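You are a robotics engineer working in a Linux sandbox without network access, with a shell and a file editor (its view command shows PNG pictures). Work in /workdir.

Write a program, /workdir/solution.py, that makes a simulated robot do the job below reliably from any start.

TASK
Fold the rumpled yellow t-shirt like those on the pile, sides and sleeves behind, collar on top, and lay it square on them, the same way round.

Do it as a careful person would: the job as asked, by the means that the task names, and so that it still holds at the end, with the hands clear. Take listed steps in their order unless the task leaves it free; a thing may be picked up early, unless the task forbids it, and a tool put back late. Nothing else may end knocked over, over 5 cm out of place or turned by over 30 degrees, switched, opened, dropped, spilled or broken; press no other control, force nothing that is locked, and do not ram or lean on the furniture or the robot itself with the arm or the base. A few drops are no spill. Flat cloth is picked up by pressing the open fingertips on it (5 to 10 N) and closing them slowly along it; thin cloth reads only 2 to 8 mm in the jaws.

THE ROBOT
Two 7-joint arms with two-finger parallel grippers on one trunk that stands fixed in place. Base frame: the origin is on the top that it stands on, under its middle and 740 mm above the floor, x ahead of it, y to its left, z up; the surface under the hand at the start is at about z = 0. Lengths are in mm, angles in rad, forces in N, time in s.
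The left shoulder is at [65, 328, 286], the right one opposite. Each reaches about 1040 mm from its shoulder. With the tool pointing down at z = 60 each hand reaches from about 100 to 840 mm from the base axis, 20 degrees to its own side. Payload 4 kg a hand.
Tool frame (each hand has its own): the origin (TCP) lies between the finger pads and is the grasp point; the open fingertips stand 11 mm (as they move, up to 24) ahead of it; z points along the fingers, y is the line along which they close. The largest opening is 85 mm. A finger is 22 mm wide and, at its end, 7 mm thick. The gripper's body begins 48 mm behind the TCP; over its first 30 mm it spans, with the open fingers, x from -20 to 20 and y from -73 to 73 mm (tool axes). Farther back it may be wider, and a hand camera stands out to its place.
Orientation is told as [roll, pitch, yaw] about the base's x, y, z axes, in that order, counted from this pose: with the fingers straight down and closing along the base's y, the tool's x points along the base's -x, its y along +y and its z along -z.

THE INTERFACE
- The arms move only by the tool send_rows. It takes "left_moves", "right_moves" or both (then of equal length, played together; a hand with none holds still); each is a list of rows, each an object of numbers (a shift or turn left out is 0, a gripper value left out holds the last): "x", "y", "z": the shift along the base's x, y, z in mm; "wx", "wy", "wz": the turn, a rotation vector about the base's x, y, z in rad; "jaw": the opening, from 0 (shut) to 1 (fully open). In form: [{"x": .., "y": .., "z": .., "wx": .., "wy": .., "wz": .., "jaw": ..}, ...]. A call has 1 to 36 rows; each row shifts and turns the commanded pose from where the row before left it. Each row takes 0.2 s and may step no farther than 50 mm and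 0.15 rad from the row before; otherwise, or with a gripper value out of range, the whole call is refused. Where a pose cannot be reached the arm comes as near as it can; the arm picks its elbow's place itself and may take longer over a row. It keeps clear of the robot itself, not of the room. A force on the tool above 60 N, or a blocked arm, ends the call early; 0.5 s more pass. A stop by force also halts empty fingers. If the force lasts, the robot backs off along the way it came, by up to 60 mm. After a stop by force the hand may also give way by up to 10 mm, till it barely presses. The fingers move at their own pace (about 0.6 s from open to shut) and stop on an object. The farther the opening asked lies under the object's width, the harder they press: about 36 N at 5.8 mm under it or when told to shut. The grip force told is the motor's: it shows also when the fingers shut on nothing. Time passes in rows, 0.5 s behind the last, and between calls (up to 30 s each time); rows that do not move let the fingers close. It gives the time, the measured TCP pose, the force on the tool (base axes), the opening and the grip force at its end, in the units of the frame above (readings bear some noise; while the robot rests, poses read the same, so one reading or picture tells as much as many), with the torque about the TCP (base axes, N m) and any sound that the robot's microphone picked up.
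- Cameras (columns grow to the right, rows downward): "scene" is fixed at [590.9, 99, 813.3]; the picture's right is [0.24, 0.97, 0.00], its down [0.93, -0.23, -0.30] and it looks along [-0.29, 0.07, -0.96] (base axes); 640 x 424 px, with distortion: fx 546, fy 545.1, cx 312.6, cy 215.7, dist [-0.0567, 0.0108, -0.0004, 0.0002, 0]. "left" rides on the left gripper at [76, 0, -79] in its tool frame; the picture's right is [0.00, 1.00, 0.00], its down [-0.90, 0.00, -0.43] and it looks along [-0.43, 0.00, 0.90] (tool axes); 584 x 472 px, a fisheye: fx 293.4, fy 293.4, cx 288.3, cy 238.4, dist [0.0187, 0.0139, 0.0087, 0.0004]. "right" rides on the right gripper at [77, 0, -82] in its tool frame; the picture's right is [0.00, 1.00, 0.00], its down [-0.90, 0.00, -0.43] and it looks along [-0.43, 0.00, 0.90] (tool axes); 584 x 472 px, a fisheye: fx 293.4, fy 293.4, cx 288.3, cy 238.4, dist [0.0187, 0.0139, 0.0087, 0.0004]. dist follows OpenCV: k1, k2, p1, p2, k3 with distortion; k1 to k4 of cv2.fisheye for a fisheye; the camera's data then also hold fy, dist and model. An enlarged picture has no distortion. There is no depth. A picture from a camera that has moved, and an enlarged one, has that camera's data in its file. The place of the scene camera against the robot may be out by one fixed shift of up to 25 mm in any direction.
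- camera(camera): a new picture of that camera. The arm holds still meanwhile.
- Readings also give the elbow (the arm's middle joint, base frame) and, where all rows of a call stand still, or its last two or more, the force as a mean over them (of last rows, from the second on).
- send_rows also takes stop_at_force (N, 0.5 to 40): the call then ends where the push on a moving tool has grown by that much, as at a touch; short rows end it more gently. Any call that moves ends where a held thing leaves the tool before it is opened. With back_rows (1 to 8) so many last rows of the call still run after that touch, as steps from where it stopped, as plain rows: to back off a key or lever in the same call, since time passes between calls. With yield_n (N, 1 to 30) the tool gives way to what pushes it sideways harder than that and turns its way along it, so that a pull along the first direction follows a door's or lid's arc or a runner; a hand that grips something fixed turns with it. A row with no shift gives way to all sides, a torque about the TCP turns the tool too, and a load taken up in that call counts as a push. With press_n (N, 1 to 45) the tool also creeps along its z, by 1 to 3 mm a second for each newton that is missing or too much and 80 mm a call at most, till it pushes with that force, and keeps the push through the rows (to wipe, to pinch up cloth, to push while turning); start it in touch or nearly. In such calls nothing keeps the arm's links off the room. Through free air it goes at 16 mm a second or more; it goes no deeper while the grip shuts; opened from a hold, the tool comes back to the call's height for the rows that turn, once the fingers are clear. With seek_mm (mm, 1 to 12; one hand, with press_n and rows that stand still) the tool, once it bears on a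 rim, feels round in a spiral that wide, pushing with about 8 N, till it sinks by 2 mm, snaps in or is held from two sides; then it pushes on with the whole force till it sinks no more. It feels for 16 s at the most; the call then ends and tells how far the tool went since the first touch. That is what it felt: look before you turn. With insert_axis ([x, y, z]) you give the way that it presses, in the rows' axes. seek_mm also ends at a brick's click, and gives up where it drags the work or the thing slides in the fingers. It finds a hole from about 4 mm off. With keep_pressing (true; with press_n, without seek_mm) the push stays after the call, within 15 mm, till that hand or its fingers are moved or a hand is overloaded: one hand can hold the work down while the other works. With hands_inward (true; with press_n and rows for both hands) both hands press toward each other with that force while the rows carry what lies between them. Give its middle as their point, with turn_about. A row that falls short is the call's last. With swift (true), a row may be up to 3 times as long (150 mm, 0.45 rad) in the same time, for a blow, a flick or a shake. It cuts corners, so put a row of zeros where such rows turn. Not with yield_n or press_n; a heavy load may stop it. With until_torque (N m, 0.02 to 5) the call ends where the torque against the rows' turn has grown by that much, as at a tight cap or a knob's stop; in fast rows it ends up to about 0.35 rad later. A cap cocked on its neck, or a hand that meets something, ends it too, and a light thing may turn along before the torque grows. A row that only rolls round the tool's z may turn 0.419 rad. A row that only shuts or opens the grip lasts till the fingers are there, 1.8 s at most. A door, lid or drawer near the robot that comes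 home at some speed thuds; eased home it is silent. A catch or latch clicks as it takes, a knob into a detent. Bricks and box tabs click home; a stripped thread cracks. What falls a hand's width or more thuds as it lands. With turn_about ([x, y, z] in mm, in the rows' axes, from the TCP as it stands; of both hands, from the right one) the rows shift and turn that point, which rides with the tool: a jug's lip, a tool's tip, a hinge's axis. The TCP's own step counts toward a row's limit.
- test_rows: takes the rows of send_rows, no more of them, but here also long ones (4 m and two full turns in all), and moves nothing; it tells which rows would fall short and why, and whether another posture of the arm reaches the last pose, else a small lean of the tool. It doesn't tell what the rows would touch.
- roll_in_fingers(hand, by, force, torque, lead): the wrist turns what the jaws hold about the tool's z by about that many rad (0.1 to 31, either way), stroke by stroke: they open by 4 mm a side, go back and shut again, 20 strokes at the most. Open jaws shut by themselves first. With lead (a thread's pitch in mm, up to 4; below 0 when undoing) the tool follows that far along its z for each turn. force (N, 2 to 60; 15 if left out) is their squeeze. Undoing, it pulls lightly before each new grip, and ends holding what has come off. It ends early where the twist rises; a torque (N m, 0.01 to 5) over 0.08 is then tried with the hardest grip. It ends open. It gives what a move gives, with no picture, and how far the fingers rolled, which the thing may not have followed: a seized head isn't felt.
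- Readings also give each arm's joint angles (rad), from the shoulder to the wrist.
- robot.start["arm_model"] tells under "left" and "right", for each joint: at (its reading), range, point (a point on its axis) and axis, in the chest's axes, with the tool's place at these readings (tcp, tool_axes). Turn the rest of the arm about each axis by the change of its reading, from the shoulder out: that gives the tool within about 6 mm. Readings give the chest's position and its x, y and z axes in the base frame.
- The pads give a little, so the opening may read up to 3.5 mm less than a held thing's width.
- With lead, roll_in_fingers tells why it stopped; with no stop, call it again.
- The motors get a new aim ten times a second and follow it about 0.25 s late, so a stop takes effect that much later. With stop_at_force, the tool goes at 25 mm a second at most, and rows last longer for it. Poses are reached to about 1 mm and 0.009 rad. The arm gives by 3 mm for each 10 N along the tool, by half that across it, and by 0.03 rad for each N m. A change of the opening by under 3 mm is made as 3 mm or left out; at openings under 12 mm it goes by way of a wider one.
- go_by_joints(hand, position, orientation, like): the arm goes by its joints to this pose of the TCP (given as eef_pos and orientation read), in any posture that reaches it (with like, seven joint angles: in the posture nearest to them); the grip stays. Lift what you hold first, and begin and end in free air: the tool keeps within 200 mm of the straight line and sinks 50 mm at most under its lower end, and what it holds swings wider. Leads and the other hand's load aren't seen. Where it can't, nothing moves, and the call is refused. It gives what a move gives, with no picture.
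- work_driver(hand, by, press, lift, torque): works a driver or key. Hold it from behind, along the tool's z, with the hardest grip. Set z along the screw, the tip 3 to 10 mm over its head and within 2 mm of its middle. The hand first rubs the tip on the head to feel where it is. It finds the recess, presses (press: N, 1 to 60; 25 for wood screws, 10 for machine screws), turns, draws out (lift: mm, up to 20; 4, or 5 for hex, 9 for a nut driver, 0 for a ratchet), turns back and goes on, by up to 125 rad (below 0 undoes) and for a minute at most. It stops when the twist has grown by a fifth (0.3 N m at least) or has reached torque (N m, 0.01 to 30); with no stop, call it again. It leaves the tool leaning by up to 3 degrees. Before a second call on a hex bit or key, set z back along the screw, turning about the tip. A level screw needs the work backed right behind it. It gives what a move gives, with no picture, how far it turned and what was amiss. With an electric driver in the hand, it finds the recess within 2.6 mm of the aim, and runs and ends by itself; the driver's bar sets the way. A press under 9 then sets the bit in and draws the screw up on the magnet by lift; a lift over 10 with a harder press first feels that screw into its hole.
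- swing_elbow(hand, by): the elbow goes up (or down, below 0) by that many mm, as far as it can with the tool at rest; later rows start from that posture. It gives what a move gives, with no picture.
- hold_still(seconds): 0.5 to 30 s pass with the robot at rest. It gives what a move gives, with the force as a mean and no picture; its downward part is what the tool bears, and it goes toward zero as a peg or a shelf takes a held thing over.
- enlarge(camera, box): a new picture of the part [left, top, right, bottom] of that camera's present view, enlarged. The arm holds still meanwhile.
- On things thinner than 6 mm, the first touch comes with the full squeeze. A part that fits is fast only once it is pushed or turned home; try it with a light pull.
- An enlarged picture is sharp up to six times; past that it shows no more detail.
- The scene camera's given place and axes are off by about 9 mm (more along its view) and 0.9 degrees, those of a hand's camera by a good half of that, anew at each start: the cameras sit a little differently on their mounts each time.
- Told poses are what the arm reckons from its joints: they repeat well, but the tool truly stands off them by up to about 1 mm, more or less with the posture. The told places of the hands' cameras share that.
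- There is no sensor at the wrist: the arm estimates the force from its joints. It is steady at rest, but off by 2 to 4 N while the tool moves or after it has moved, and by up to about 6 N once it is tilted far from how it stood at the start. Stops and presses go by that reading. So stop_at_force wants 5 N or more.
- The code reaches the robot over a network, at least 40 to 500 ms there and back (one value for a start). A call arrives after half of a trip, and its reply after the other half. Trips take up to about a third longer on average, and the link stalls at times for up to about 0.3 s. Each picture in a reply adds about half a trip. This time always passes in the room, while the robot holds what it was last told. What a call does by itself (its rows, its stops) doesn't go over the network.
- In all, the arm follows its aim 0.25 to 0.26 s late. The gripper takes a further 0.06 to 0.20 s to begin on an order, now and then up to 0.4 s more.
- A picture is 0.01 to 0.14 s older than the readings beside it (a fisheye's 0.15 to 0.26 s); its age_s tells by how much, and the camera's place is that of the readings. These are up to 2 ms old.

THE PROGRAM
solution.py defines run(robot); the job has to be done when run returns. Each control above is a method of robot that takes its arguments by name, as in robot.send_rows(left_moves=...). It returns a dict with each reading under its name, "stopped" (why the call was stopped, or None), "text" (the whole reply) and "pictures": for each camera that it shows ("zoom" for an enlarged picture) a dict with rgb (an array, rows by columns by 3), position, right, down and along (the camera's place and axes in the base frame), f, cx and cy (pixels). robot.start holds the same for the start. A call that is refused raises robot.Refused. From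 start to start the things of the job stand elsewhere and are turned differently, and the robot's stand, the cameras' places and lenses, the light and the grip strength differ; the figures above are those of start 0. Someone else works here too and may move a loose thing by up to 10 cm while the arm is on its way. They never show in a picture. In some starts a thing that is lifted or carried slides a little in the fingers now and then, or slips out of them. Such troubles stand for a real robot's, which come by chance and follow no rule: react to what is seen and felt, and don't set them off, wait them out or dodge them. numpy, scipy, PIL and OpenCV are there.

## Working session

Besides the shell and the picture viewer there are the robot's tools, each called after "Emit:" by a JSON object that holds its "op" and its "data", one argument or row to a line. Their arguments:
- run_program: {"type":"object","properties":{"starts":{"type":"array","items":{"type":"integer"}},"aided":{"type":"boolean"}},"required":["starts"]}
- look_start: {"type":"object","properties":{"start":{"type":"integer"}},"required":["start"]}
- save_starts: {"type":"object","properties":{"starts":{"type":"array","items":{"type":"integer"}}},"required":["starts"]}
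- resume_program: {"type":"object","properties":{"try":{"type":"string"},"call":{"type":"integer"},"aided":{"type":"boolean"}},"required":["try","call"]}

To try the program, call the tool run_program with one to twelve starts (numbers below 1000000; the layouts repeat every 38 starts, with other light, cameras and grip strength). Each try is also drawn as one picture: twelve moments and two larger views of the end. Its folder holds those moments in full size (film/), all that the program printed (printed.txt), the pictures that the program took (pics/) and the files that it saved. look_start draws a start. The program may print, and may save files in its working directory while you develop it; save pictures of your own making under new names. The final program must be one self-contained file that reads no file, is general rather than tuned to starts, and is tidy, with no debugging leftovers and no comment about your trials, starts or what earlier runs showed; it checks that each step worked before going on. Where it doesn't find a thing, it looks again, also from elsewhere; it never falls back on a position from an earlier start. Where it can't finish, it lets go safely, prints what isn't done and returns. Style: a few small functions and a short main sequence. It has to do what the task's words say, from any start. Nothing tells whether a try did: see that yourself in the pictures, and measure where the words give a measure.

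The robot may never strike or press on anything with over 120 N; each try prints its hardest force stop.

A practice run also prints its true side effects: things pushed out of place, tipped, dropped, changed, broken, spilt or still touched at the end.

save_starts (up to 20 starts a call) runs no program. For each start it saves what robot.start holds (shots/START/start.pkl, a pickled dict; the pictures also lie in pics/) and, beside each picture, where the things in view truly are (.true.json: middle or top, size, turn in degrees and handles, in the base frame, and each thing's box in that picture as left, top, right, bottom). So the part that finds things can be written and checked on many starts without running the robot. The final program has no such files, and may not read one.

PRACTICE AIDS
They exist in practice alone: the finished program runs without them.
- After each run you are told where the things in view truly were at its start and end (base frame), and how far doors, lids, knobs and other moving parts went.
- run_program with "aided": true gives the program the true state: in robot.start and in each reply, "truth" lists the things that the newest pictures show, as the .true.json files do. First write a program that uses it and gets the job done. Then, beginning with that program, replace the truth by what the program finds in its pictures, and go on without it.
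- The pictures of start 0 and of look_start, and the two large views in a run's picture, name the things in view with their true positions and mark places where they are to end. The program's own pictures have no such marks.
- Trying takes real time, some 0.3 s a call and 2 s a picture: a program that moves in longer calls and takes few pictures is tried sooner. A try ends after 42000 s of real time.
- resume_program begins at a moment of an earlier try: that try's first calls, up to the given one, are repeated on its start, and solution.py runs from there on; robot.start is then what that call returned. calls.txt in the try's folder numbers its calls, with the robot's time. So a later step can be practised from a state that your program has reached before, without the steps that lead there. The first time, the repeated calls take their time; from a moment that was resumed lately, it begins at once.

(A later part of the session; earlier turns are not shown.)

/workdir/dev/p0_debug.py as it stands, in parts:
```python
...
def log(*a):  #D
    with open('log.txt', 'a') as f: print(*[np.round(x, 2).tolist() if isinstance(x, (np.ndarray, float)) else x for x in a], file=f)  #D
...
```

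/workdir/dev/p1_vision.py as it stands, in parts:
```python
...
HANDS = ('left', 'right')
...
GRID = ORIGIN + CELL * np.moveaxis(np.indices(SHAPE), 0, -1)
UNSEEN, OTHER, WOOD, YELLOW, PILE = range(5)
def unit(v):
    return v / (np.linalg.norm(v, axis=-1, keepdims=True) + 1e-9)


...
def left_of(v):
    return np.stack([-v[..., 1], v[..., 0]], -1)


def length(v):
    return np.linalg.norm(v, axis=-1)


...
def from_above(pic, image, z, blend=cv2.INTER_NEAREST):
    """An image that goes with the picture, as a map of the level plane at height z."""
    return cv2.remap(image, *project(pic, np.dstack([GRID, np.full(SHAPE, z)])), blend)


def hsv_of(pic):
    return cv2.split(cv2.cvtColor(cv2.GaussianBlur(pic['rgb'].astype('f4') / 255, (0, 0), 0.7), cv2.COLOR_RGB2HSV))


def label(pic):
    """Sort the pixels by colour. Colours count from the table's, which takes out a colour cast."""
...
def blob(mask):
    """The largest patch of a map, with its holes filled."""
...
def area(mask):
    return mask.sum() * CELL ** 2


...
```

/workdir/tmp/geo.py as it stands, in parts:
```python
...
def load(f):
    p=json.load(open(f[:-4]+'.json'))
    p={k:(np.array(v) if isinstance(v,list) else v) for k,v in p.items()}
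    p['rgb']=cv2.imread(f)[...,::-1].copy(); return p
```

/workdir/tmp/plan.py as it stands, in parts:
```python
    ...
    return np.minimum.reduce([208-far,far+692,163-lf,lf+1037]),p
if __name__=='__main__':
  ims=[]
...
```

```bash
cd /workdir/tmp; cat > cal.py <<'E'
import sys,glob,re,numpy as np,cv2
from geo import load
exec(open('/workdir/dev/p1_vision.py').read())
TP={8:(387,377),1:(537,327),11:(287,377),37:(611,346),13:None,2:(540,276)}
for s in (8,1,11,37):
    d=f'/workdir/runs/009_start{s}'
    cal={m[0]:np.array(eval(m[1])) for m in re.findall(r'calib (\w+) (\[.*?\])',open(d+'/log.txt').read())}
    print(s,cal,TP[s])
    for h in HANDS:
        out=[]
        for f in sorted(glob.glob(d+f'/pics/*_{h}.png'))[1:]:
            p=load(f); L=label(p); hue=hsv_of(p)[0]
            m=from_above(p,((L==PILE)&(hue<170)).astype('u1'),36)>0; m=blob(m)
            if not 36000<area(m)<43000 or length(p['position'][:2]-TP[s])>330: continue
            c=np.array(cv2.minAreaRect(GRID[m].astype('f4'))[0])
            R=np.array([-p['right'][[1,0]]*[1,-1]*0,p['right'][:2]*0]) 
            ey=unit(p['right'][:2]); ex=-left_of(ey)   # axes of the turn from the zero pose
            e=cal[h][0]*ex+cal[h][1]*ey
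            out.append(f"{f[-13:][:4].strip('/')}:{np.round(c-TP[s]).astype(int).tolist()}>{np.round(c-e-TP[s]).astype(int).tolist()}")
        print('  ',h,*out)
E
python3 cal.py
```

```text
8 {'left': array([-5.77, -2.63]), 'right': array([-7.75, -1.09])} (387, 377)
   left 006:[6, 4]>[1, 1] 021:[7, 5]>[1, 2] 028:[5, 4]>[1, -1] 035:[2, 4]>[-1, -2] 039:[8, 4]>[2, 1] 056:[8, 5]>[2, 2] 068:[7, 4]>[1, 1]
   right 029_:[7, 5]>[0, 0] 036_:[6, 8]>[0, 3]
1 {'left': array([-6.41, -0.29]), 'right': array([-9.45,  7.72])} (537, 327)
   left
   right 034_:[12, -2]>[0, 0] 042_:[11, -1]>[-1, 1]
11 {'left': array([-6.83,  5.98]), 'right': array([ -0.55, -10.01])} (287, 377)
   left
   right 020_:[10, 12]>[4, 4] 034_:[-3, 12]>[1, 3] 042_:[-4, 8]>[2, 0]
37 {'left': array([-8.4 ,  1.33]), 'right': array([-5.15,  2.78])} (611, 346)
   left
   right
```

```bash
cd /workdir/tmp; cat > pair.py <<'E'
import sys,glob,re,numpy as np,cv2
from geo import load
exec(open('/workdir/dev/p1_vision.py').read())
def pics(run):
    d=f'/workdir/runs/{run}'
    cal={m[0]:np.array(eval(m[1])) for m in re.findall(r'calib (\w+) (\[.*?\])',open(d+'/log.txt').read())}
    fs=sorted(glob.glob(d+'/pics/*.png')); out=[]
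    for a,b in zip(fs,fs[1:]):
        if a.endswith('left.png') and b.endswith('right.png') and int(b.split('/')[-1][:3])==int(a.split('/')[-1][:3])+1:
            pr=[]
            for f,h in ((a,'left'),(b,'right')):
                p=load(f); ey=unit(p['right'][:2]); p['position'][:2]-=cal[h][0]*-left_of(ey)+cal[h][1]*ey; p['labels']=label(p); p['name']=f.split('/')[-1][:3]; pr.append(p)
            out.append(pr)
    return out
if __name__=='__main__':
  ims=[]
  for spec in sys.argv[1:]:
    run,i=spec.split(':'); pr=pics(run)[int(i)]
    ms=[blob(from_above(p,p['labels'],4)==YELLOW) for p in pr]; c=np.argwhere(ms[0]|ms[1]).mean(0).astype(int)
    for p in pr:
        im=from_above(p,p['rgb'],4,cv2.INTER_LINEAR)[...,::-1].copy()
        for m,col in zip(ms,((255,0,0),(0,0,255))): cv2.drawContours(im,cv2.findContours(m.astype('u1'),cv2.RETR_EXTERNAL,cv2.CHAIN_APPROX_NONE)[0],-1,col,1)
        im=np.pad(im,((140,140),(140,140),(0,0)))[c[0]:c[0]+280,c[1]:c[1]+280][::-1,::-1].copy(); cv2.putText(im,run[4:]+' '+p['name'],(3,12),0,.4,(0,0,0)); ims.append(im)
  ims+=[ims[0]*0]*(-len(ims)%4)
  cv2.imwrite('v.png',cv2.resize(np.vstack([np.hstack(ims[i:i+4]) for i in range(0,len(ims),4)]),None,fx=1.5,fy=1.5))
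E
python3 pair.py 009_start8:-1 009_start13:-3 009_start13:-2 009_start0:-2
```

```text
(no output)
```

View /workdir/tmp/v.png

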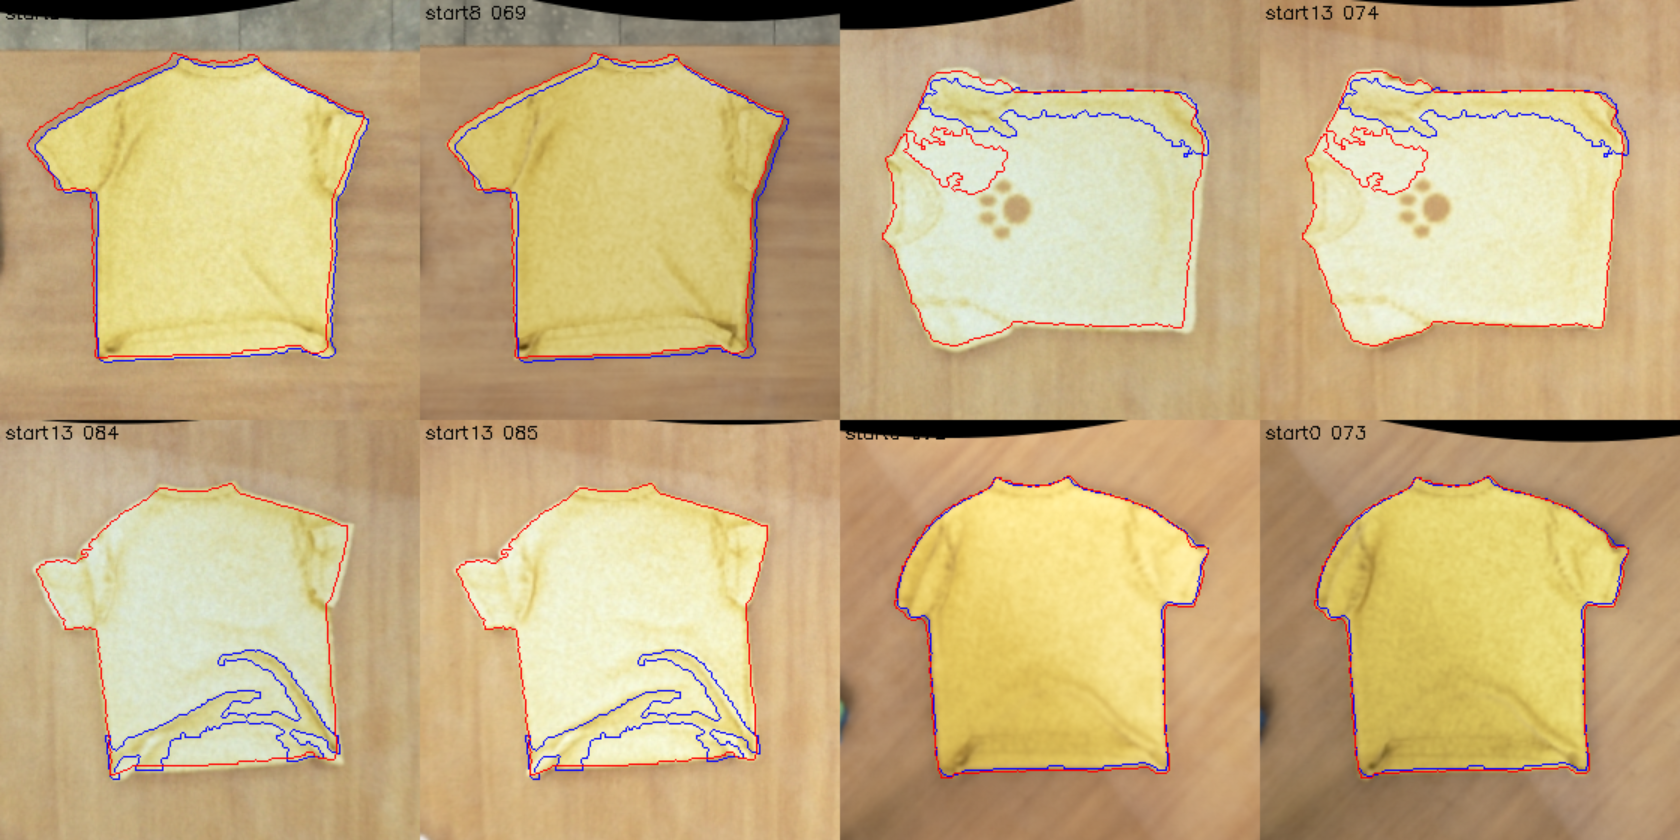

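```bash
cd /workdir/tmp; cat > col.py <<'E'
import sys,glob,re,numpy as np,cv2,pickle,json
from geo import load
exec(open('/workdir/dev/p1_vision.py').read())
seen=set()
for d in sorted(glob.glob('/workdir/runs/00[5679]_start*'),reverse=True):
    s=int(d.split('start')[1])
    if s in seen: continue
    fs=sorted(glob.glob(d+'/pics/*.png'))
    for h in HANDS:
        best=None
        for f in [f for f in fs if f.endswith(h+'.png')][-6:]:
            p=load(f)
            if p['position'][2]<480 or p['along'][2]>-.8: continue
            L=label(p); box=(slice(110,190),slice(350,420) if h=='left' else slice(160,230))
            v=p['rgb'][box].reshape(-1,3).astype(float); sc=np.median(v[:,1]/v[:,0])*1.0
            if sc>0.88 and sc<1.15 and (best is None or v[:,1].mean()>best[0]): best=(v[:,1].mean(),v,p,L,f)
        if best:
            _,v,p,L,f=best; seen.add(s); w=p['rgb'][L==WOOD]; o=p['rgb'][:60,150:430][L[:60,150:430]==OTHER]; g=p['rgb'][L==PILE]
            top=v[v[:,2]>=np.percentile(v[:,2],90)]
            print(s,h[0],'shirt',np.median(v,0).astype(int),'pale',np.median(top,0).astype(int),'wood',np.median(w,0).astype(int),np.percentile(w[:,1],98).astype(int),'floor',np.percentile(o,90,axis=0).astype(int) if len(o)>300 else '','pile',np.median(g,0).astype(int) if len(g)>300 else '','max',p['rgb'].reshape(-1,3).max(0))
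E
python3 col.py
```

```text
9 l shirt [246 240 170] pale [250 246 184] wood [199 171 132] 196 floor [171 173 159] pile [140 202 151] max [255 255 255]
9 r shirt [226 211 112] pale [235 225 135] wood [183 154 117] 178 floor [147 146 132] pile [127 185 136] max [248 252 255]
8 l shirt [234 225 157] pale [238 230 168] wood [188 159 119] 178 floor [162 162 144] pile [145 200 148] max [252 255 255]
8 r shirt [239 213 132] pale [255 245 162] wood [198 162 122] 188 floor [172 168 152] pile [164 220 164] max [255 255 255]
7 l shirt [235 228 177] pale [238 234 188] wood [199 165 120] 190 floor  pile [165 213 154] max [254 241 242]
7 r shirt [226 216 148] pale [229 223 165] wood [186 156 115] 178 floor  pile [151 196 143] max [251 255 255]
37 l shirt [228 207 126] pale [242 230 163] wood [194 158 116] 179 floor [153 141 123] pile [141 191 139] max [252 252 252]
37 r shirt [242 219 134] pale [255 242 173] wood [209 171 127] 193 floor [175 168 148] pile [153 204 149] max [255 255 255]
32 l shirt [241 240 198] pale [244 245 211] wood [197 166 127] 190 floor [168 166 153] pile [141 194 145] max [255 255 255]
32 r shirt [220 206 131] pale [226 217 158] wood [179 148 111] 170 floor [150 146 133] pile [131 177 132] max [236 235 238]
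3 l shirt [255 247 176] pale [255 252 190] wood [215 179 137] 198 floor [160 148 146] pile [ 63 108 152] max [255 255 255]
3 r shirt [238 234 154] pale [243 239 165] wood [189 164 131] 184 floor [159 165 159] pile [134 194 155] max [252 255 255]
2 l shirt [254 245 185] pale [255 254 209] wood [216 178 133] 202 floor [177 169 152] pile [167 222 166] max [255 255 255]
2 r shirt [253 233 143] pale [255 242 164] wood [204 163 119] 188 floor [173 164 146] pile [155 205 149] max [255 255 255]
17 l shirt [207 201 156] pale [209 205 170] wood [177 147 104] 164 floor [207 204 175] pile [140 181 129] max [213 213 209]
17 r shirt [255 237 170] pale [255 243 190] wood [213 167 121] 194 floor  pile [176 215 160] max [255 255 255]
13 l shirt [239 246 213] pale [242 251 224] wood [211 185 141] 205 floor  pile  max [255 255 255]
13 r shirt [242 242 205] pale [245 246 216] wood [210 177 130] 198 floor  pile  max [255 255 255]
11 l shirt [245 236 193] pale [248 243 214] wood [214 178 138] 198 floor [191 183 170] pile [176 221 174] max [255 255 255]
11 r shirt [255 254 201] pale [255 255 222] wood [220 187 146] 210 floor [200 196 182] pile [187 238 191] max [255 255 255]
1 l shirt [241 226 141] pale [245 232 156] wood [204 172 131] 190 floor [179 183 149] pile [152 204 154] max [255 255 255]
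1 r shirt [253 227 132] pale [255 234 143] wood [210 167 126] 188 floor  pile [154 203 152] max [255 255 255]
0 l shirt [244 224 137] pale [250 232 153] wood [190 149 108] 177 floor [151 140 121] pile [129 177 124] max [255 255 255]
0 r shirt [223 199  96] pale [233 212 106] wood [188 152 113] 175 floor  pile [124 174 126] max [250 255 255]
4 l shirt [255 255 222] pale [255 255 234] wood [222 196 149] 221 floor  pile [173 241 186] max [255 255 255]
4 r shirt [206 178 124] pale [213 197 140] wood [193 160 120] 179 floor [156 154 136] pile [103 147 106] max [253 240 229]
36 l shirt [236 218 139] pale [240 224 150] wood [196 157 113] 185 floor [179 169 143] pile [165 212 152] max [253 246 242]
36 r shirt [229 207 129] pale [241 227 154] wood [182 146 106] 174 floor [161 155 135] pile [62 89 62] max [246 234 205]
35 l shirt [254 243 171] pale [255 249 184] wood [198 163 124] 187 floor [164 158 144] pile [142 199 147] max [255 255 255]
34 l shirt [219 211 144] pale [222 215 154] wood [175 144 109] 161 floor  pile [137 186 138] max [230 224 227]
31 l shirt [242 233 165] pale [245 239 180] wood [194 162 121] 185 floor [147 140 122] pile [141 190 140] max [253 246 249]
30 l shirt [246 245 202] pale [248 249 212] wood [212 178 134] 199 floor [187 179 161] pile [177 227 175] max [254 255 255]
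29 l shirt [255 255 184] pale [255 255 195] wood [225 183 133] 204 floor [187 178 153] pile [166 227 158] max [255 255 255]
```

```bash
cd /workdir/dev; wc -l p*.py; cat p1_vision.py p0_debug.py
```

```text
   29 p0_debug.py
  120 p1_vision.py
  262 p2_motion.py
  154 p3_look.py
   88 p4_plan.py
  234 p5_steps.py
  887 total
"""Fold the rumpled yellow t-shirt like those on the pile and lay it on them."""
import cv2
import numpy as np
from scipy import ndimage
from scipy.spatial.transform import Rotation

HANDS = ('left', 'right')
CELL, ORIGIN, SHAPE = 2.0, np.array([-260.0, -800.0]), (740, 800)
GRID = ORIGIN + CELL * np.moveaxis(np.indices(SHAPE), 0, -1)
UNSEEN, OTHER, WOOD, YELLOW, PILE = range(5)


def unit(v):
    return v / (np.linalg.norm(v, axis=-1, keepdims=True) + 1e-9)


def heading(v):
    return np.arctan2(v[..., 1], v[..., 0])


def toward(angle):
    return np.stack([np.cos(angle), np.sin(angle)], -1)


def left_of(v):
    return np.stack([-v[..., 1], v[..., 0]], -1)


def length(v):
    return np.linalg.norm(v, axis=-1)


def wrap(angle):
    return (angle + np.pi) % (2 * np.pi) - np.pi


def turned(v, angle):
    return v * np.cos(angle)[..., None] + left_of(v) * np.sin(angle)[..., None]


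def excess(amount, scale):
    """A cost that is 0 up to a limit and 1 where the limit is passed by scale."""
    return (np.maximum(amount, 0) / scale) ** 2


# ---------------------------------------------------------------- pictures

def project(pic, points):
    """Pixel places of points in the base frame; negative where a point can't be seen."""
    d = points - pic['position']
    x, y, z = d @ pic['right'], d @ pic['down'], d @ pic['along']
    off_axis = np.arctan2(np.hypot(x, y), z)
    scale = off_axis * np.polyval([*pic['dist'][::-1], 1], off_axis ** 2) / (np.hypot(x, y) + 1e-9)
    seen = off_axis < 1.3
    u, v = pic['f'] * x * scale + pic['cx'], pic['fy'] * y * scale + pic['cy']
    return np.where(seen, u, -99).astype('f4'), np.where(seen, v, -99).astype('f4')


def from_above(pic, image, z, blend=cv2.INTER_NEAREST):
    """An image that goes with the picture, as a map of the level plane at height z."""
    return cv2.remap(image, *project(pic, np.dstack([GRID, np.full(SHAPE, z)])), blend)


def hsv_of(pic):
    return cv2.split(cv2.cvtColor(cv2.GaussianBlur(pic['rgb'].astype('f4') / 255, (0, 0), 0.7), cv2.COLOR_RGB2HSV))


def label(pic):
    """Sort the pixels by colour. Colours count from the table's, which takes out a colour cast."""
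    hue, sat, val = hsv_of(pic)
    tint, level = hue + 25 * sat, sat + 0.6 * val
    woody = (hue > 15) & (tint < 52) & (sat > 0.2) & (sat < 0.56) & (level > 0.7)
    if woody.sum() < 500:
        return np.full(hue.shape, UNSEEN, 'u1')
    wood_hue, wood_sat, wood_tint, wood_level = (np.median(a[woody]) for a in (hue, sat, tint, level))
    labels = np.full(hue.shape, OTHER, 'u1')
    labels[(abs(tint - wood_tint) < 11) & (level > wood_level - 0.19) & (sat < wood_sat + 0.2)] = WOOD
    vivid = sat > np.interp(val, [0.15, 0.6, 0.85, 0.96], [0.55, 0.33, 0.22, 0.08])
    labels[(tint > wood_tint + 9.5) & (hue > wood_hue + 4) & (hue < 72) & vivid] = YELLOW
    labels[(val > 0.97) & (sat < 0.12)] = YELLOW
    labels[(hue > 85) & (hue < 250) & (sat > np.interp(val, [0.6, 0.9], [0.2, 0.12])) & (val > 0.2)] = PILE
    rows, columns = np.indices(hue.shape)
    labels[(rows > pic['cy'] + 0.17 * pic['f']) | (np.hypot(rows - pic['cy'], columns - pic['cx']) > pic['f'])] = UNSEEN
    return labels


def blob(mask):
    """The largest patch of a map, with its holes filled."""
    mask = cv2.morphologyEx(mask.astype('u1'), cv2.MORPH_OPEN, np.ones((3, 3), 'u1'))
    count, parts, stats, _ = cv2.connectedComponentsWithStats(mask)
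    if count < 2:
        return mask > 0
    return ndimage.binary_fill_holes(parts == 1 + np.argmax(stats[1:, cv2.CC_STAT_AREA]))


def area(mask):
    return mask.sum() * CELL ** 2


def outline(mask):
    """The rim of a patch as points 2 mm apart, counter-clockwise."""
    rim = max(cv2.findContours(mask.astype('u1'), cv2.RETR_EXTERNAL, cv2.CHAIN_APPROX_NONE)[0], key=len)
    rim = ndimage.gaussian_filter1d(ORIGIN + CELL * rim[:, 0, ::-1], 1.0, axis=0, mode='wrap')
    if np.sum(left_of(rim) * np.roll(rim, -1, 0)) < 0:
        rim = rim[::-1]
    rim = np.vstack([rim, rim[:1]])
    run = np.r_[0, np.cumsum(length(np.diff(rim, axis=0)))]
    at = np.arange(0, run[-1], 2.0)
    return np.column_stack([np.interp(at, run, rim[:, i]) for i in (0, 1)])


def bends(rim, span=12):
    """For each point of a rim, how far it turns there (convex above 0) and the outward direction."""
    before, after = unit(rim - np.roll(rim, span, 0)), unit(np.roll(rim, -span, 0) - rim)
    return wrap(heading(after) - heading(before)), -left_of(unit(before + after))


def corners(rim, least=0.6):
    turn, _ = bends(rim)
    return np.flatnonzero((turn == ndimage.maximum_filter1d(turn, 21, mode='wrap')) & (turn > least))
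import time as _time  #D
_T0 = _time.time(); _N = [0]; CFG = {}  #D
def log(*a):  #D
    with open('log.txt', 'a') as f: print(*[np.round(x, 2).tolist() if isinstance(x, (np.ndarray, float)) else x for x in a], file=f)  #D
def show(name, pic, mask=None, marks=(), z=4):  #D
    im = from_above(pic, pic['rgb'], z, cv2.INTER_LINEAR)[..., ::-1].copy()  #D
    if mask is not None: cv2.drawContours(im, cv2.findContours(mask.astype('u1'), cv2.RETR_EXTERNAL, cv2.CHAIN_APPROX_NONE)[0], -1, (255, 0, 0), 1)  #D
    for m in marks: cv2.circle(im, tuple(int(v) for v in ((np.array(m)[:2] - ORIGIN) / CELL)[::-1]), 3, (0, 0, 255), -1)  #D
    c = np.argwhere(mask).mean(0).astype(int) if mask is not None and mask.any() else np.array([330, 400])  #D
    im = np.pad(im, ((160, 160), (160, 160), (0, 0)))[c[0]:c[0] + 320, c[1]:c[1] + 320][::-1, ::-1]  #D
    _N[0] += 1; cv2.imwrite(f'd{_N[0]:02d}_{name}.png', im)  #D
def truth(tag, r):  #D
    for t in r.get('truth', []):  #D
        log('   TRUE', tag, *[f'{k}={v}' for k, v in t.items() if k not in ('box', 'tilt')])  #D
def show_bench(b, pics):  #D
    im = np.zeros((*SHAPE, 3), 'u1')  #D
    for p in pics[::-1]:  #D
        ok = from_above(p, p['labels'], 0) > 0; im[ok] = from_above(p, p['rgb'], 0, cv2.INTER_LINEAR)[ok][..., ::-1]  #D
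    im[abs(b.room_map) < 3] = (0, 0, 255); im[abs(b.pile.distance(GRID)) < 2] = (255, 0, 255)  #D
    h = np.array([[0, 158], [262, 158], [270, 205], [385, 160], [428, 60], [412, 0.]]); h = turned(np.vstack([h, (h * [1, -1])[::-1]]), b.site[2]) + b.site[:2]  #D
    cv2.polylines(im, [((h - ORIGIN) / CELL)[:, ::-1].astype('i4')], True, (255, 0, 0), 2)  #D
    _N[0] += 1; cv2.imwrite(f'd{_N[0]:02d}_bench.png', im[60:700, 80:720][::-1, ::-1])  #D
def end_pictures(arms, pile):  #D
    pic = arms.picture('left'); u, v = project(pic, np.r_[pile.middle, pile.top][None]); r = pic['f'] * 170 / length(pic['position'] - np.r_[pile.middle, 50])  #D
    box = [int(max(0, u[0] - r)), int(max(0, v[0] - r)), int(min(583, u[0] + r)), int(min(471, v[0] + r))]  #D
    cv2.imwrite('z_end.png', arms.robot.enlarge(camera='left', box=box)['pictures']['zoom']['rgb'][..., ::-1])  #D
VARIANTS = [{}]  #D
def configure(robot):  #D
    CFG.update(VARIANTS[variant(robot) % len(VARIANTS)]); log('cfg', CFG)  #D
```

```bash
cd /workdir/dev; cat p2_motion.py
```

```text
# ---------------------------------------------------------------- the arms

class Trouble(Exception):
    """A step went wrong; the shirt has to be looked at afresh."""


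def pose(xy, z, yaw=0.0, lean=(0.0, 0.0), jaw=0.0):
    """A hand's aim, or an array of them. lean is the level direction of the fingers, as long as their tilt."""
    xy, lean = np.asarray(xy, float), np.asarray(lean, float)
    return np.stack(np.broadcast_arrays(xy[..., 0], xy[..., 1], z, yaw, lean[..., 0], lean[..., 1], jaw), -1)


def turn_of(aim):
    tilt = np.stack([aim[..., 5], -aim[..., 4], 0 * aim[..., 3]], -1)
    return Rotation.from_rotvec(tilt) * Rotation.from_rotvec(aim[..., 3:4] * [0, 0, 1])


def raised(level, angle):
    """The direction that rises by an angle from a level one."""
    return np.concatenate([unit(level) * np.cos(angle)[..., None], np.sin(angle)[..., None]], -1)


def between(a, b, shares):
    return a[..., None, :] + (b - a)[..., None, :] * np.array(shares)[:, None]


class Arm:
    """The build of one arm: what it reaches and where its links then are, with the elbow up."""

    def __init__(self, start, hand):
        model = start['arm_model'][hand]
        joints = np.array(model['point'])
        self.shoulder = np.r_[joints[0, :2], joints[1, 2]] + start['chest position']
        self.foot = self.shoulder[:2]
        self.upper, self.fore, self.hand = length(np.diff([*joints[1::2], model['tcp']], axis=0))

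    def elbow_and_wrist(self, aims):
        wrist = aims[..., :3] - self.hand * raised(aims[..., 4:6], length(aims[..., 4:6]) - np.pi / 2)
        out = wrist - self.shoulder
        span = length(out)
        kink = np.arccos(np.clip((span ** 2 + self.upper ** 2 - self.fore ** 2) / (2 * span * self.upper), -1, 1))
        return self.shoulder + self.upper * raised(out[..., :2], np.arcsin(out[..., 2] / span) + kink), wrist

    def shortfall(self, aims):
        """By about how many mm each aim lies beyond what shoulder, elbow and wrist allow."""
        elbow, wrist = self.elbow_and_wrist(aims)
        span = length(wrist - self.shoulder)
        bend = np.arccos(np.clip(np.sum(unit(wrist - elbow) * unit(aims[..., :3] - wrist), -1), -1, 1))
        return np.maximum.reduce([span - (self.upper + self.fore - 17), 262 - span, 300 * (bend - 1.8), 0 * span])

    def within_reach(self, aims):
        """The aims, each leant from or toward the shoulder as little as reaching it takes."""
        flat = aims.reshape(-1, 7).copy()
        out = flat[:, :2] - self.foot
        step = unit(out) * np.where(length(out) > 400, 0.025, -0.012)[:, None]
        short = np.arange(len(flat))
        for _ in range(50):
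            short = short[self.shortfall(flat[short]) > 0]
            if not len(short):
                break
            flat[short, 4:6] += step[short]
        return flat.reshape(aims.shape)

    def free_yaw(self, aims):
        """The yaw at which the last joint stands in the middle of its range."""
        return heading(self.elbow_and_wrist(aims)[1][..., :2] - self.foot) + np.pi

    def spine(self, aims):
        """Points along the arm, from the fingers back."""
        elbow, wrist = self.elbow_and_wrist(aims)
        return np.concatenate([between(aims[..., :3], wrist, [0.15, 0.45, 0.75, 1]),
                               between(wrist, elbow, [0.25, 0.5, 0.75, 1]),
                               between(elbow, self.shoulder, [0.25, 0.5, 0.75])], -2)


class Arms:
    """Both arms: their readings, moves through lists of aims, and their cameras."""

    def __init__(self, robot):
        self.robot, self.now = robot, robot.start
        self.arm = {h: Arm(robot.start, h) for h in HANDS}
        self.posts = np.array([robot.start['chest position'][:2], *(a.foot for a in self.arm.values())])
        self.yaw, self.jaw = dict.fromkeys(HANDS, np.pi), dict.fromkeys(HANDS, 1.0)
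        self.camera_error = {h: np.zeros(3) for h in HANDS}

    def turn(self, hand):
        return Rotation.from_euler('xyz', self.now[hand + '_orientation'])

    def at(self, hand, shift=(0, 0, 0), z=None, jaw=None):
        """The hand's present pose as an aim, with the given changes."""
        fingers, place = self.turn(hand).apply([0, 0, -1]), np.add(self.now[hand + '_eef_pos'], shift)
        aim = pose(place[:2], place[2] if z is None else z, 0, unit(fingers[:2]) * np.arccos(min(-fingers[2], 1)),
                   self.jaw[hand] if jaw is None else jaw)
        aim[3] = self.yaw[hand] + wrap((turn_of(aim).inv() * self.turn(hand)).as_rotvec()[2] - self.yaw[hand])
        return aim

    def holds(self, hand):
        return self.now[hand + '_gripper_width'] > 1.0

    def rows(self, legs, step):
        """Rows that take the hands through the legs, each a dict with an aim for every hand that moves."""
        last = {h: self.at(h) for h in legs[0]}
        sent, rows = dict(last), {h: [] for h in last}
        for leg in legs:
            for count in range(1, 200):
                paths = {h: np.vstack([sent[h], self.arm[h].within_reach(np.linspace(last[h], aim, count + 1)[1:])])
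                         for h, aim in leg.items()}
                steps = {h: np.hstack([np.diff(p[:, :3], axis=0), (turn_of(p[1:]) * turn_of(p[:-1]).inv()).as_rotvec()])
                         for h, p in paths.items()}
                if all(length(s[:, :3]).max() <= step and length(s[:, 3:]).max() <= 0.145 for s in steps.values()):
                    break
            for h, aim in leg.items():
                rows[h] += [dict(zip(('x', 'y', 'z', 'wx', 'wy', 'wz', 'jaw'), map(float, [*s, aim[6]]))) for s in steps[h]]
                sent[h], last[h] = paths[h][-1], aim
        return rows

    def move(self, *legs, step=48, **options):
        """Go through the legs; tells whether the hands got to the end."""
        rows = self.rows(legs, step)
        for h, aim in legs[-1].items():
            self.jaw[h] = aim[6]
        for first in range(0, len(rows[next(iter(rows))]), 36):
            self.now = self.robot.send_rows(**{h + '_moves': r[first:first + 36] for h, r in rows.items()}, **options)
            self.note(len(rows[next(iter(rows))][first:first + 36]))  #D
            for h in rows:
                self.yaw[h] = self.arm[h].free_yaw(self.at(h))
            if self.now['stopped'] or 'out of reach' in self.now['text']:
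                return False
        return True

    def note(self, n=0):  #D
        import inspect; r = self.now  #D
        extra = [l[:230] for l in r['text'].split('\n') if not l.startswith(('left_', 'right_', 'chest', 'time', 'left joints', 'right joints'))]  #D
        log(f"  {inspect.stack()[2].function}[{n}] t={r['time']} r={_time.time() - _T0:.0f}", *[f"{h[0]}:{np.round(r[h + '_eef_pos']).astype(int).tolist()} F{np.round(r[h + '_wrist_force']).astype(int).tolist()} w{r[h + '_gripper_width']} q{r[h + '_joint angles'][2]:.1f},{r[h + '_joint angles'][6]:.1f}" for h in HANDS], *extra)  #D

    def rest_aim(self, hand):
        return pose(self.arm[hand].foot * [1, 1.15] + [330, 0], 400, np.pi, jaw=1)

    def travel(self, aims):
        """Take the hands to their aims, or to rest; they draw apart on the way, to turn clear of each other."""
        aims = {h: aims.get(h, self.rest_aim(h)) for h in HANDS}
        apart = np.array([0.4, 0.4, 0.4, 0, 0.4, 0.4, 0])
        legs = [{h: aim + apart * (self.rest_aim(h) - aim) for h, aim in end.items()}
                for end in ({h: self.at(h) for h in HANDS}, aims)]
        return self.move(*legs, aims) or self.move(aims)

    def unwind(self):
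        """Bring both arms into a posture with the elbow up and the last joint free to turn either way."""
        for hand in HANDS:
            self.now = self.robot.go_by_joints(hand=hand, position=self.rest_aim(hand)[:3].tolist(),
                                               orientation=[0, 0, np.pi], like=[0, 0.3, 0, 1.4, 0, 1.4, 0])
            self.yaw[hand] = np.pi

    def picture(self, hand):
        """A labelled picture from the hand's camera, with the robot's own links blanked out."""
        reply = self.robot.camera(camera=hand)
        self.seen = reply  #D
        pic = dict(reply['pictures'][hand])
        pic['position'] = pic['position'] - self.turn(hand).apply(self.camera_error[hand])
        pic['labels'] = label(pic)
        links = [[[*self.posts[0], 0], [*self.posts[0], 600]]]
        for h, arm in self.arm.items():
            joints = [[*arm.foot, 0], arm.shoulder, self.now[h + '_elbow'], arm.elbow_and_wrist(self.at(h))[1]]
            links += zip(joints, joints[1:] + [self.at(h)[:3]] * (h != hand))
        points = np.vstack([np.linspace(a, b, 12) for a, b in links])
        for u, v, far in zip(*project(pic, points), length(points - pic['position'])):
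            if u != -99:
                cv2.circle(pic['labels'], (int(u), int(v)), int(pic['f'] * 62 / far), UNSEEN, -1)
        return pic


# ---------------------------------------------------------------- choosing how to move

TWISTS = np.array([0, 0.4, -0.4, 0.8, -0.8])
PINCH_HEIGHT = 29


def best_yaws(arm, path, other):
    """Of the yaws that make much the same grip, the best for the wrist's range, a level pinch and the other hand."""
    off = path[..., 3] - arm.free_yaw(path)
    twists = np.tile(TWISTS, 2)
    middle = (off.max(-1) + off.min(-1))[..., None] / 2
    shifts = wrap(middle + twists + np.repeat([0, np.pi], len(TWISTS))) - middle
    yaws = path[..., None, :, 3] + shifts[..., None]
    cost = excess(abs(off[..., None, :] + shifts[..., None]).max(-1) - 2.6, 0.15) + excess(abs(twists), 0.5)
    cost += excess(abs(np.sum(left_of(toward(yaws[..., 0])) * path[..., :1, 4:6], -1)) - 0.04, 0.08)
    if other is not None:
        gap = (other - path)[..., None, :, :2]
        camera = yaws + np.pi - heading(gap)
        cost += excess(100 * np.cos(camera) + 50 * abs(np.sin(camera)) - length(gap) / 2, 8).max(-1)
    return np.take_along_axis(shifts, cost.argmin(-1)[..., None], -1), cost.min(-1)


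def fitted(arms, wishes):
    """The hands' paths as the arms can follow them, and how awkward that is; under about 3 is easy."""
    paths = {h: arms.arm[h].within_reach(wish) for h, wish in wishes.items()}
    spines = {h: arms.arm[h].spine(path) for h, path in paths.items()}
    cost = 0
    for hand, path in paths.items():
        shift, yaw_cost = best_yaws(arms.arm[hand], path, next((p for h, p in paths.items() if h != hand), None))
        path[..., 3] += shift
        forced = length(path[..., 4:6] - wishes[hand][..., 4:6])
        cost += yaw_cost + excess(forced[..., 0], 0.25) + excess(forced[..., -1], 0.6) + excess(forced.max(-1), 1.0)
        cost += excess(arms.arm[hand].shortfall(path).max(-1), 4) + excess(70 - path[..., 0].min(-1), 20)
        to_posts = length(spines[hand][..., None, :2] - arms.posts)
        cost += excess(125 - to_posts[..., 0].min((-1, -2)), 15) + excess(140 - to_posts[..., :3, 1:].min((-1, -2, -3)), 15)
    if len(paths) == 2:
        gaps = length(spines['left'][..., :, None, :] - spines['right'][..., None, :, :]).min((-1, -2, -3))
        apart = length(paths['left'][..., :2] - paths['right'][..., :2]).min(-1)
        cost += excess(np.clip(apart, 135, 165) - gaps, 28)
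    return paths, cost


def ways(arms, track):
    """Both ways to share a track's grips out among the hands. A track holds aims by station and by grip."""
    return [fitted(arms, {h: track[..., i, :] for i, h in enumerate(hands[:track.shape[-2]])})
            for hands in (HANDS, HANDS[::-1])]


def awkward(arms, track):
    return np.minimum(*(cost for _, cost in ways(arms, track)))


def easiest(arms, track):
    return min(ways(arms, track), key=lambda way: way[1])[0]


def placed(track, place):
    """A track given in a frame of its own, in the base frame. A place is x, y and a heading, or an array of them."""
    place = place[..., None, None, :]
    return pose(turned(track[..., :2], place[..., 2]) + place[..., :2], track[..., 2], track[..., 3] + place[..., 2],
                turned(track[..., 4:6], place[..., 2]))


def ahead(place, distance, turn=0.0):
    """The place that lies that far along a place's x, turned by an angle."""
    return np.concatenate([place[..., :2] + toward(place[..., 2]) * distance, place[..., 2:] + turn], -1)


def folding(grips, ends, outs, land, stations=7):
    """A track that takes each grip, pinched along its outward direction, over in an arch to its end."""
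    way = ends - grips
    t = np.linspace(0, 1, stations)[:, None]
    z = PINCH_HEIGHT + (land - PINCH_HEIGHT) * t + 0.375 * length(way) * np.sin(np.pi * t)
    return pose(grips + way * (1 - np.cos(np.pi * t[..., None])) / 2, z, heading(outs) + np.pi / 2,
                -CFG.get('fold_lean', 0.4) * t[..., None] * unit(way))


def carrying(grips, outs, start, end, hang, floor=0.0, tilt=0.3, bow=0.0):
    """A track that lifts cloth by grips fixed in a frame, takes the frame from start to end and lays the cloth
    down behind it, moving along the frame's x. With a bow it is laid more taut."""
    start, end = np.broadcast_arrays(start, end)
    end = np.concatenate([end[..., :2], start[..., 2:] + wrap(end[..., 2:] - start[..., 2:])], -1)
    back = np.array([hang + 45, hang - 10, hang / 2, 30, 0])
    z = np.r_[PINCH_HEIGHT, floor + np.r_[[hang + 45] * 4, hang - 15 + bow / 2, hang / 2 + 15 + bow, 45 + bow / 2, 32]]
    lean = tilt * np.array([0, 0, 0, 0, 0, 0.2, 0.6, 1, 1])
    lay = np.stack([ahead(end, -distance) for distance in back], -2)
    places = np.concatenate([between(start, lay[..., 0, :], [0, 0, 1 / 3, 2 / 3]), lay], -2)
    held = pose(grips, z[:, None], heading(outs) + np.pi / 2, lean[:, None, None] * [-1, 0])
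    return placed(held[:, None], places)[..., 0, :, :]
```

```bash
cd /workdir/dev; cat p3_look.py
```

```text
# ---------------------------------------------------------------- looking

LOOK_HEIGHT = 470
SURVEY = np.array([[400.0, 0], [700, 0], [480, 330], [480, -330]])


def look(arms, spot):
    """A picture from each hand, with both pointing at the table beside a spot."""
    forward = unit(sum(unit(spot - arm.foot) for arm in arms.arm.values()))
    tilt = np.arange(0, 0.9, 0.02)
    views = {}
    for hand, side in zip(HANDS, (130, -130)):
        target = spot + side * left_of(forward)
        out = unit(target - arms.arm[hand].foot)
        aims = pose(target - LOOK_HEIGHT * np.sin(tilt)[:, None] * out, LOOK_HEIGHT * np.cos(tilt),
                    np.pi + heading(forward), tilt[:, None] * out, 1)
        views[hand] = aims[np.argmin(arms.arm[hand].shortfall(aims))]
    arms.travel(views)
    return [arms.picture(h) for h in HANDS]


def patch(pics, kind, z):
    """Where some picture shows that kind of thing at height z, and none shows the bare table."""
    maps = np.array([from_above(p, p['labels'], z) for p in pics])
    wholes = np.array([blob(m == kind) for m in maps])
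    return blob(wholes.any(0) & ~np.any((maps == WOOD) & ~wholes, 0))


def find(arms, kind, spot, z):
    """Pictures from above the shirt or the pile and its patch; it is sought at the spot, then all over the table."""
    for spot in [spot, *SURVEY]:
        for _ in range(3):
            pics = look(arms, spot)
            mask = patch(pics, kind, z)
            if area(mask) < 4000:
                break
            if length(GRID[mask].mean(0) - spot) < 70:
                return pics, mask
            spot = GRID[mask].mean(0)
    raise Trouble('the shirt is not to be seen' if kind == YELLOW else 'the pile is not to be seen')


def calibrate(arms, hand, spot):
    """Find how the hand's camera sits off its told place: it looks down from one point, turned both ways."""
    foot = arms.arm[hand].foot
    eye = foot + unit(spot - foot) * np.clip(length(spot - foot), 330, 470)
    row, column = ((eye - ORIGIN) / CELL).astype(int)
    seen, turns = [], []
    for yaw in heading(eye - foot) + np.pi + np.array([-1.5, 1.5]):
        arms.travel({hand: pose(eye + 76 * toward(yaw), 420, yaw, jaw=1)})
        pic = arms.picture(hand)
        view = np.log(from_above(pic, pic['rgb'], 0, cv2.INTER_LINEAR)[row - 80:row + 80, column - 80:column + 80] + 10.0)
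        seen.append((view - cv2.GaussianBlur(view, (0, 0), 8)).astype('f4'))
        turns.append(arms.turn(hand).as_matrix()[:2, :2])
    match = cv2.matchTemplate(seen[0], seen[1][20:-20, 20:-20], cv2.TM_CCOEFF_NORMED)
    shift = CELL * (np.array(np.unravel_index(match.argmax(), match.shape)) - 20)
    log('calib', hand, np.linalg.solve(turns[0] - turns[1], shift), float(match.max()))  #D
    if match.max() > 0.4:
        arms.camera_error[hand][:2] += np.linalg.solve(turns[0] - turns[1], shift)


def table_room(pics, posts):
    """A map of how far each point lies inside the table's edge."""
    maps = np.array([from_above(p, p['labels'], 0) for p in pics])
    top = np.sum(maps >= WOOD, 0) > np.sum(maps == OTHER, 0)
    top = blob(cv2.morphologyEx(top.astype('u1'), cv2.MORPH_OPEN, np.ones((15, 15), 'u1')))
    cells = np.vstack([np.argwhere(top), (posts - [60, 0] - ORIGIN) / CELL])
    top = cv2.fillConvexPoly(np.zeros(SHAPE, 'u1'), cv2.convexHull(cells[:, ::-1].astype('i4')), 1)
    return CELL * (ndimage.distance_transform_edt(top) - ndimage.distance_transform_edt(1 - top))


class Pile:
    """The top shirt of the pile: its middle, size and height, and the direction in which its collar lies."""

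    def __init__(self, pics):
        tops = []
        for pic in pics:
            hue, cloth = hsv_of(pic)[0], pic['labels'] == PILE
            tops.append((cloth & (abs(hue - np.median(hue[cloth])) < 35) if cloth.any() else cloth).astype('u1'))
        heights = np.arange(20.0, 110, 4)
        pairs = [[from_above(p, t, z) > 0 for p, t in zip(pics, tops)] for z in heights]
        best = np.argmax([(a & b).sum() / max((a | b).sum(), 1) for a, b in pairs])
        points = GRID[blob(pairs[best][0] & pairs[best][1])]
        if len(points) * CELL ** 2 < 15000:
            raise Trouble('the pile is not clearly to be seen')
        middle, size, angle = cv2.minAreaRect(points.astype('f4'))
        axis = toward(np.radians(angle) + np.pi / 2 * (size[1] > size[0]))
        self.middle, self.width, self.long = np.array(middle), min(size) + 3 * CELL, max(size) + 4 * CELL
        along = (points - self.middle) @ axis
        self.up = axis * np.sign(np.sum(along < along.min() + 20) - np.sum(along > along.max() - 20))
        self.top = heights[best] + 8
        log('pile', self.middle, self.width, self.long, self.top, np.degrees(heading(self.up)))  #D

    def distance(self, points):
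        d = points - self.middle
        return np.maximum(abs(d @ self.up) - self.long / 2, abs(d @ left_of(self.up)) - self.width / 2)


class Shirt:
    """The shirt as last seen, in a frame at the middle of its hem: x toward the collar, y across."""

    def __init__(self, arms):
        self.arms, self.place = arms, np.zeros(3)
        self.see(SURVEY[0])

    def see(self, spot=None, z=4):
        self.pics, self.mask = find(self.arms, YELLOW, self.middle if spot is None else spot, z)
        self.middle, self.outline = GRID[self.mask].mean(0), outline(self.mask)
        name = __import__('inspect').stack()[1].function.strip('_'); show(name, self.pics[0], self.mask, z=z); truth(name, {'truth': [t for t in self.arms.seen.get('truth', []) if 'yellow' in t['name']]})  #D

    @property
    def rim(self):
        return turned(self.outline - self.place[:2], -self.place[2])

    def point(self, local):
        return self.place[:2] + turned(np.asarray(local, float), self.place[2])

    def edges(self, level):
        """The right and the left edge at that distance from the hem."""
        cut = self.rim[abs(self.rim[:, 0] - level) < 4, 1]
        return np.array([cut.min(), cut.max()]) if len(cut) else np.zeros(2)

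    def ends(self, across):
        """How far along the cloth begins and ends at that distance from its middle line."""
        cut = self.rim[abs(self.rim[:, 1] - across) < 8, 0]
        return np.array([cut.min(), cut.max()]) if len(cut) else np.zeros(2)

    def find_hem(self, least, room, depth=140):
        """Set the frame at the squarest end that is that wide and on the table; tells how well it fills a rectangle."""
        points, best = GRID[self.mask], 0
        for up in toward(np.radians(np.arange(0, 360, 1.5))):
            along, across = self.outline @ up, self.outline @ left_of(up)
            end = across[along < along.min() + depth]
            origin = up * along.min() + left_of(up) * (end.min() + end.max()) / 2
            fill = np.sum(points @ up < along.min() + depth) * CELL ** 2 / (depth * np.ptp(end))
            if np.ptp(end) > least and room(origin) > 10 and fill > best:
                best, self.place = fill, np.r_[origin, heading(up)]
        log('hem', best, self.place * [1, 1, 57.3], self.edges(100), self.rim[:, 0].max())  #D
        return best

    def align(self, levels, middles):
        """Set the frame's x on a line through the given middles, and its origin on the hem."""
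        slope, offset = np.polyfit(levels, middles, 1)
        self.place = np.r_[self.point([0, offset]), self.place[2] + np.arctan(slope)]
        self.place = ahead(self.place, self.rim[abs(self.rim[:, 1]) < 60, 0].min())

    def print_patch(self, z=4):
        """The dark print on the chest, which marks the front."""
        inside = ndimage.binary_erosion(ndimage.binary_closing(self.mask, iterations=10), iterations=2)
        pic = max(self.pics, key=lambda p: np.sum(from_above(p, p['labels'], z)[inside] == YELLOW))
        green = from_above(pic, pic['rgb'][..., 1].astype('f4'), z, cv2.INTER_LINEAR)
        return inside & (from_above(pic, pic['labels'], z) != YELLOW) & (green < 0.8 * np.median(green[inside]))
```

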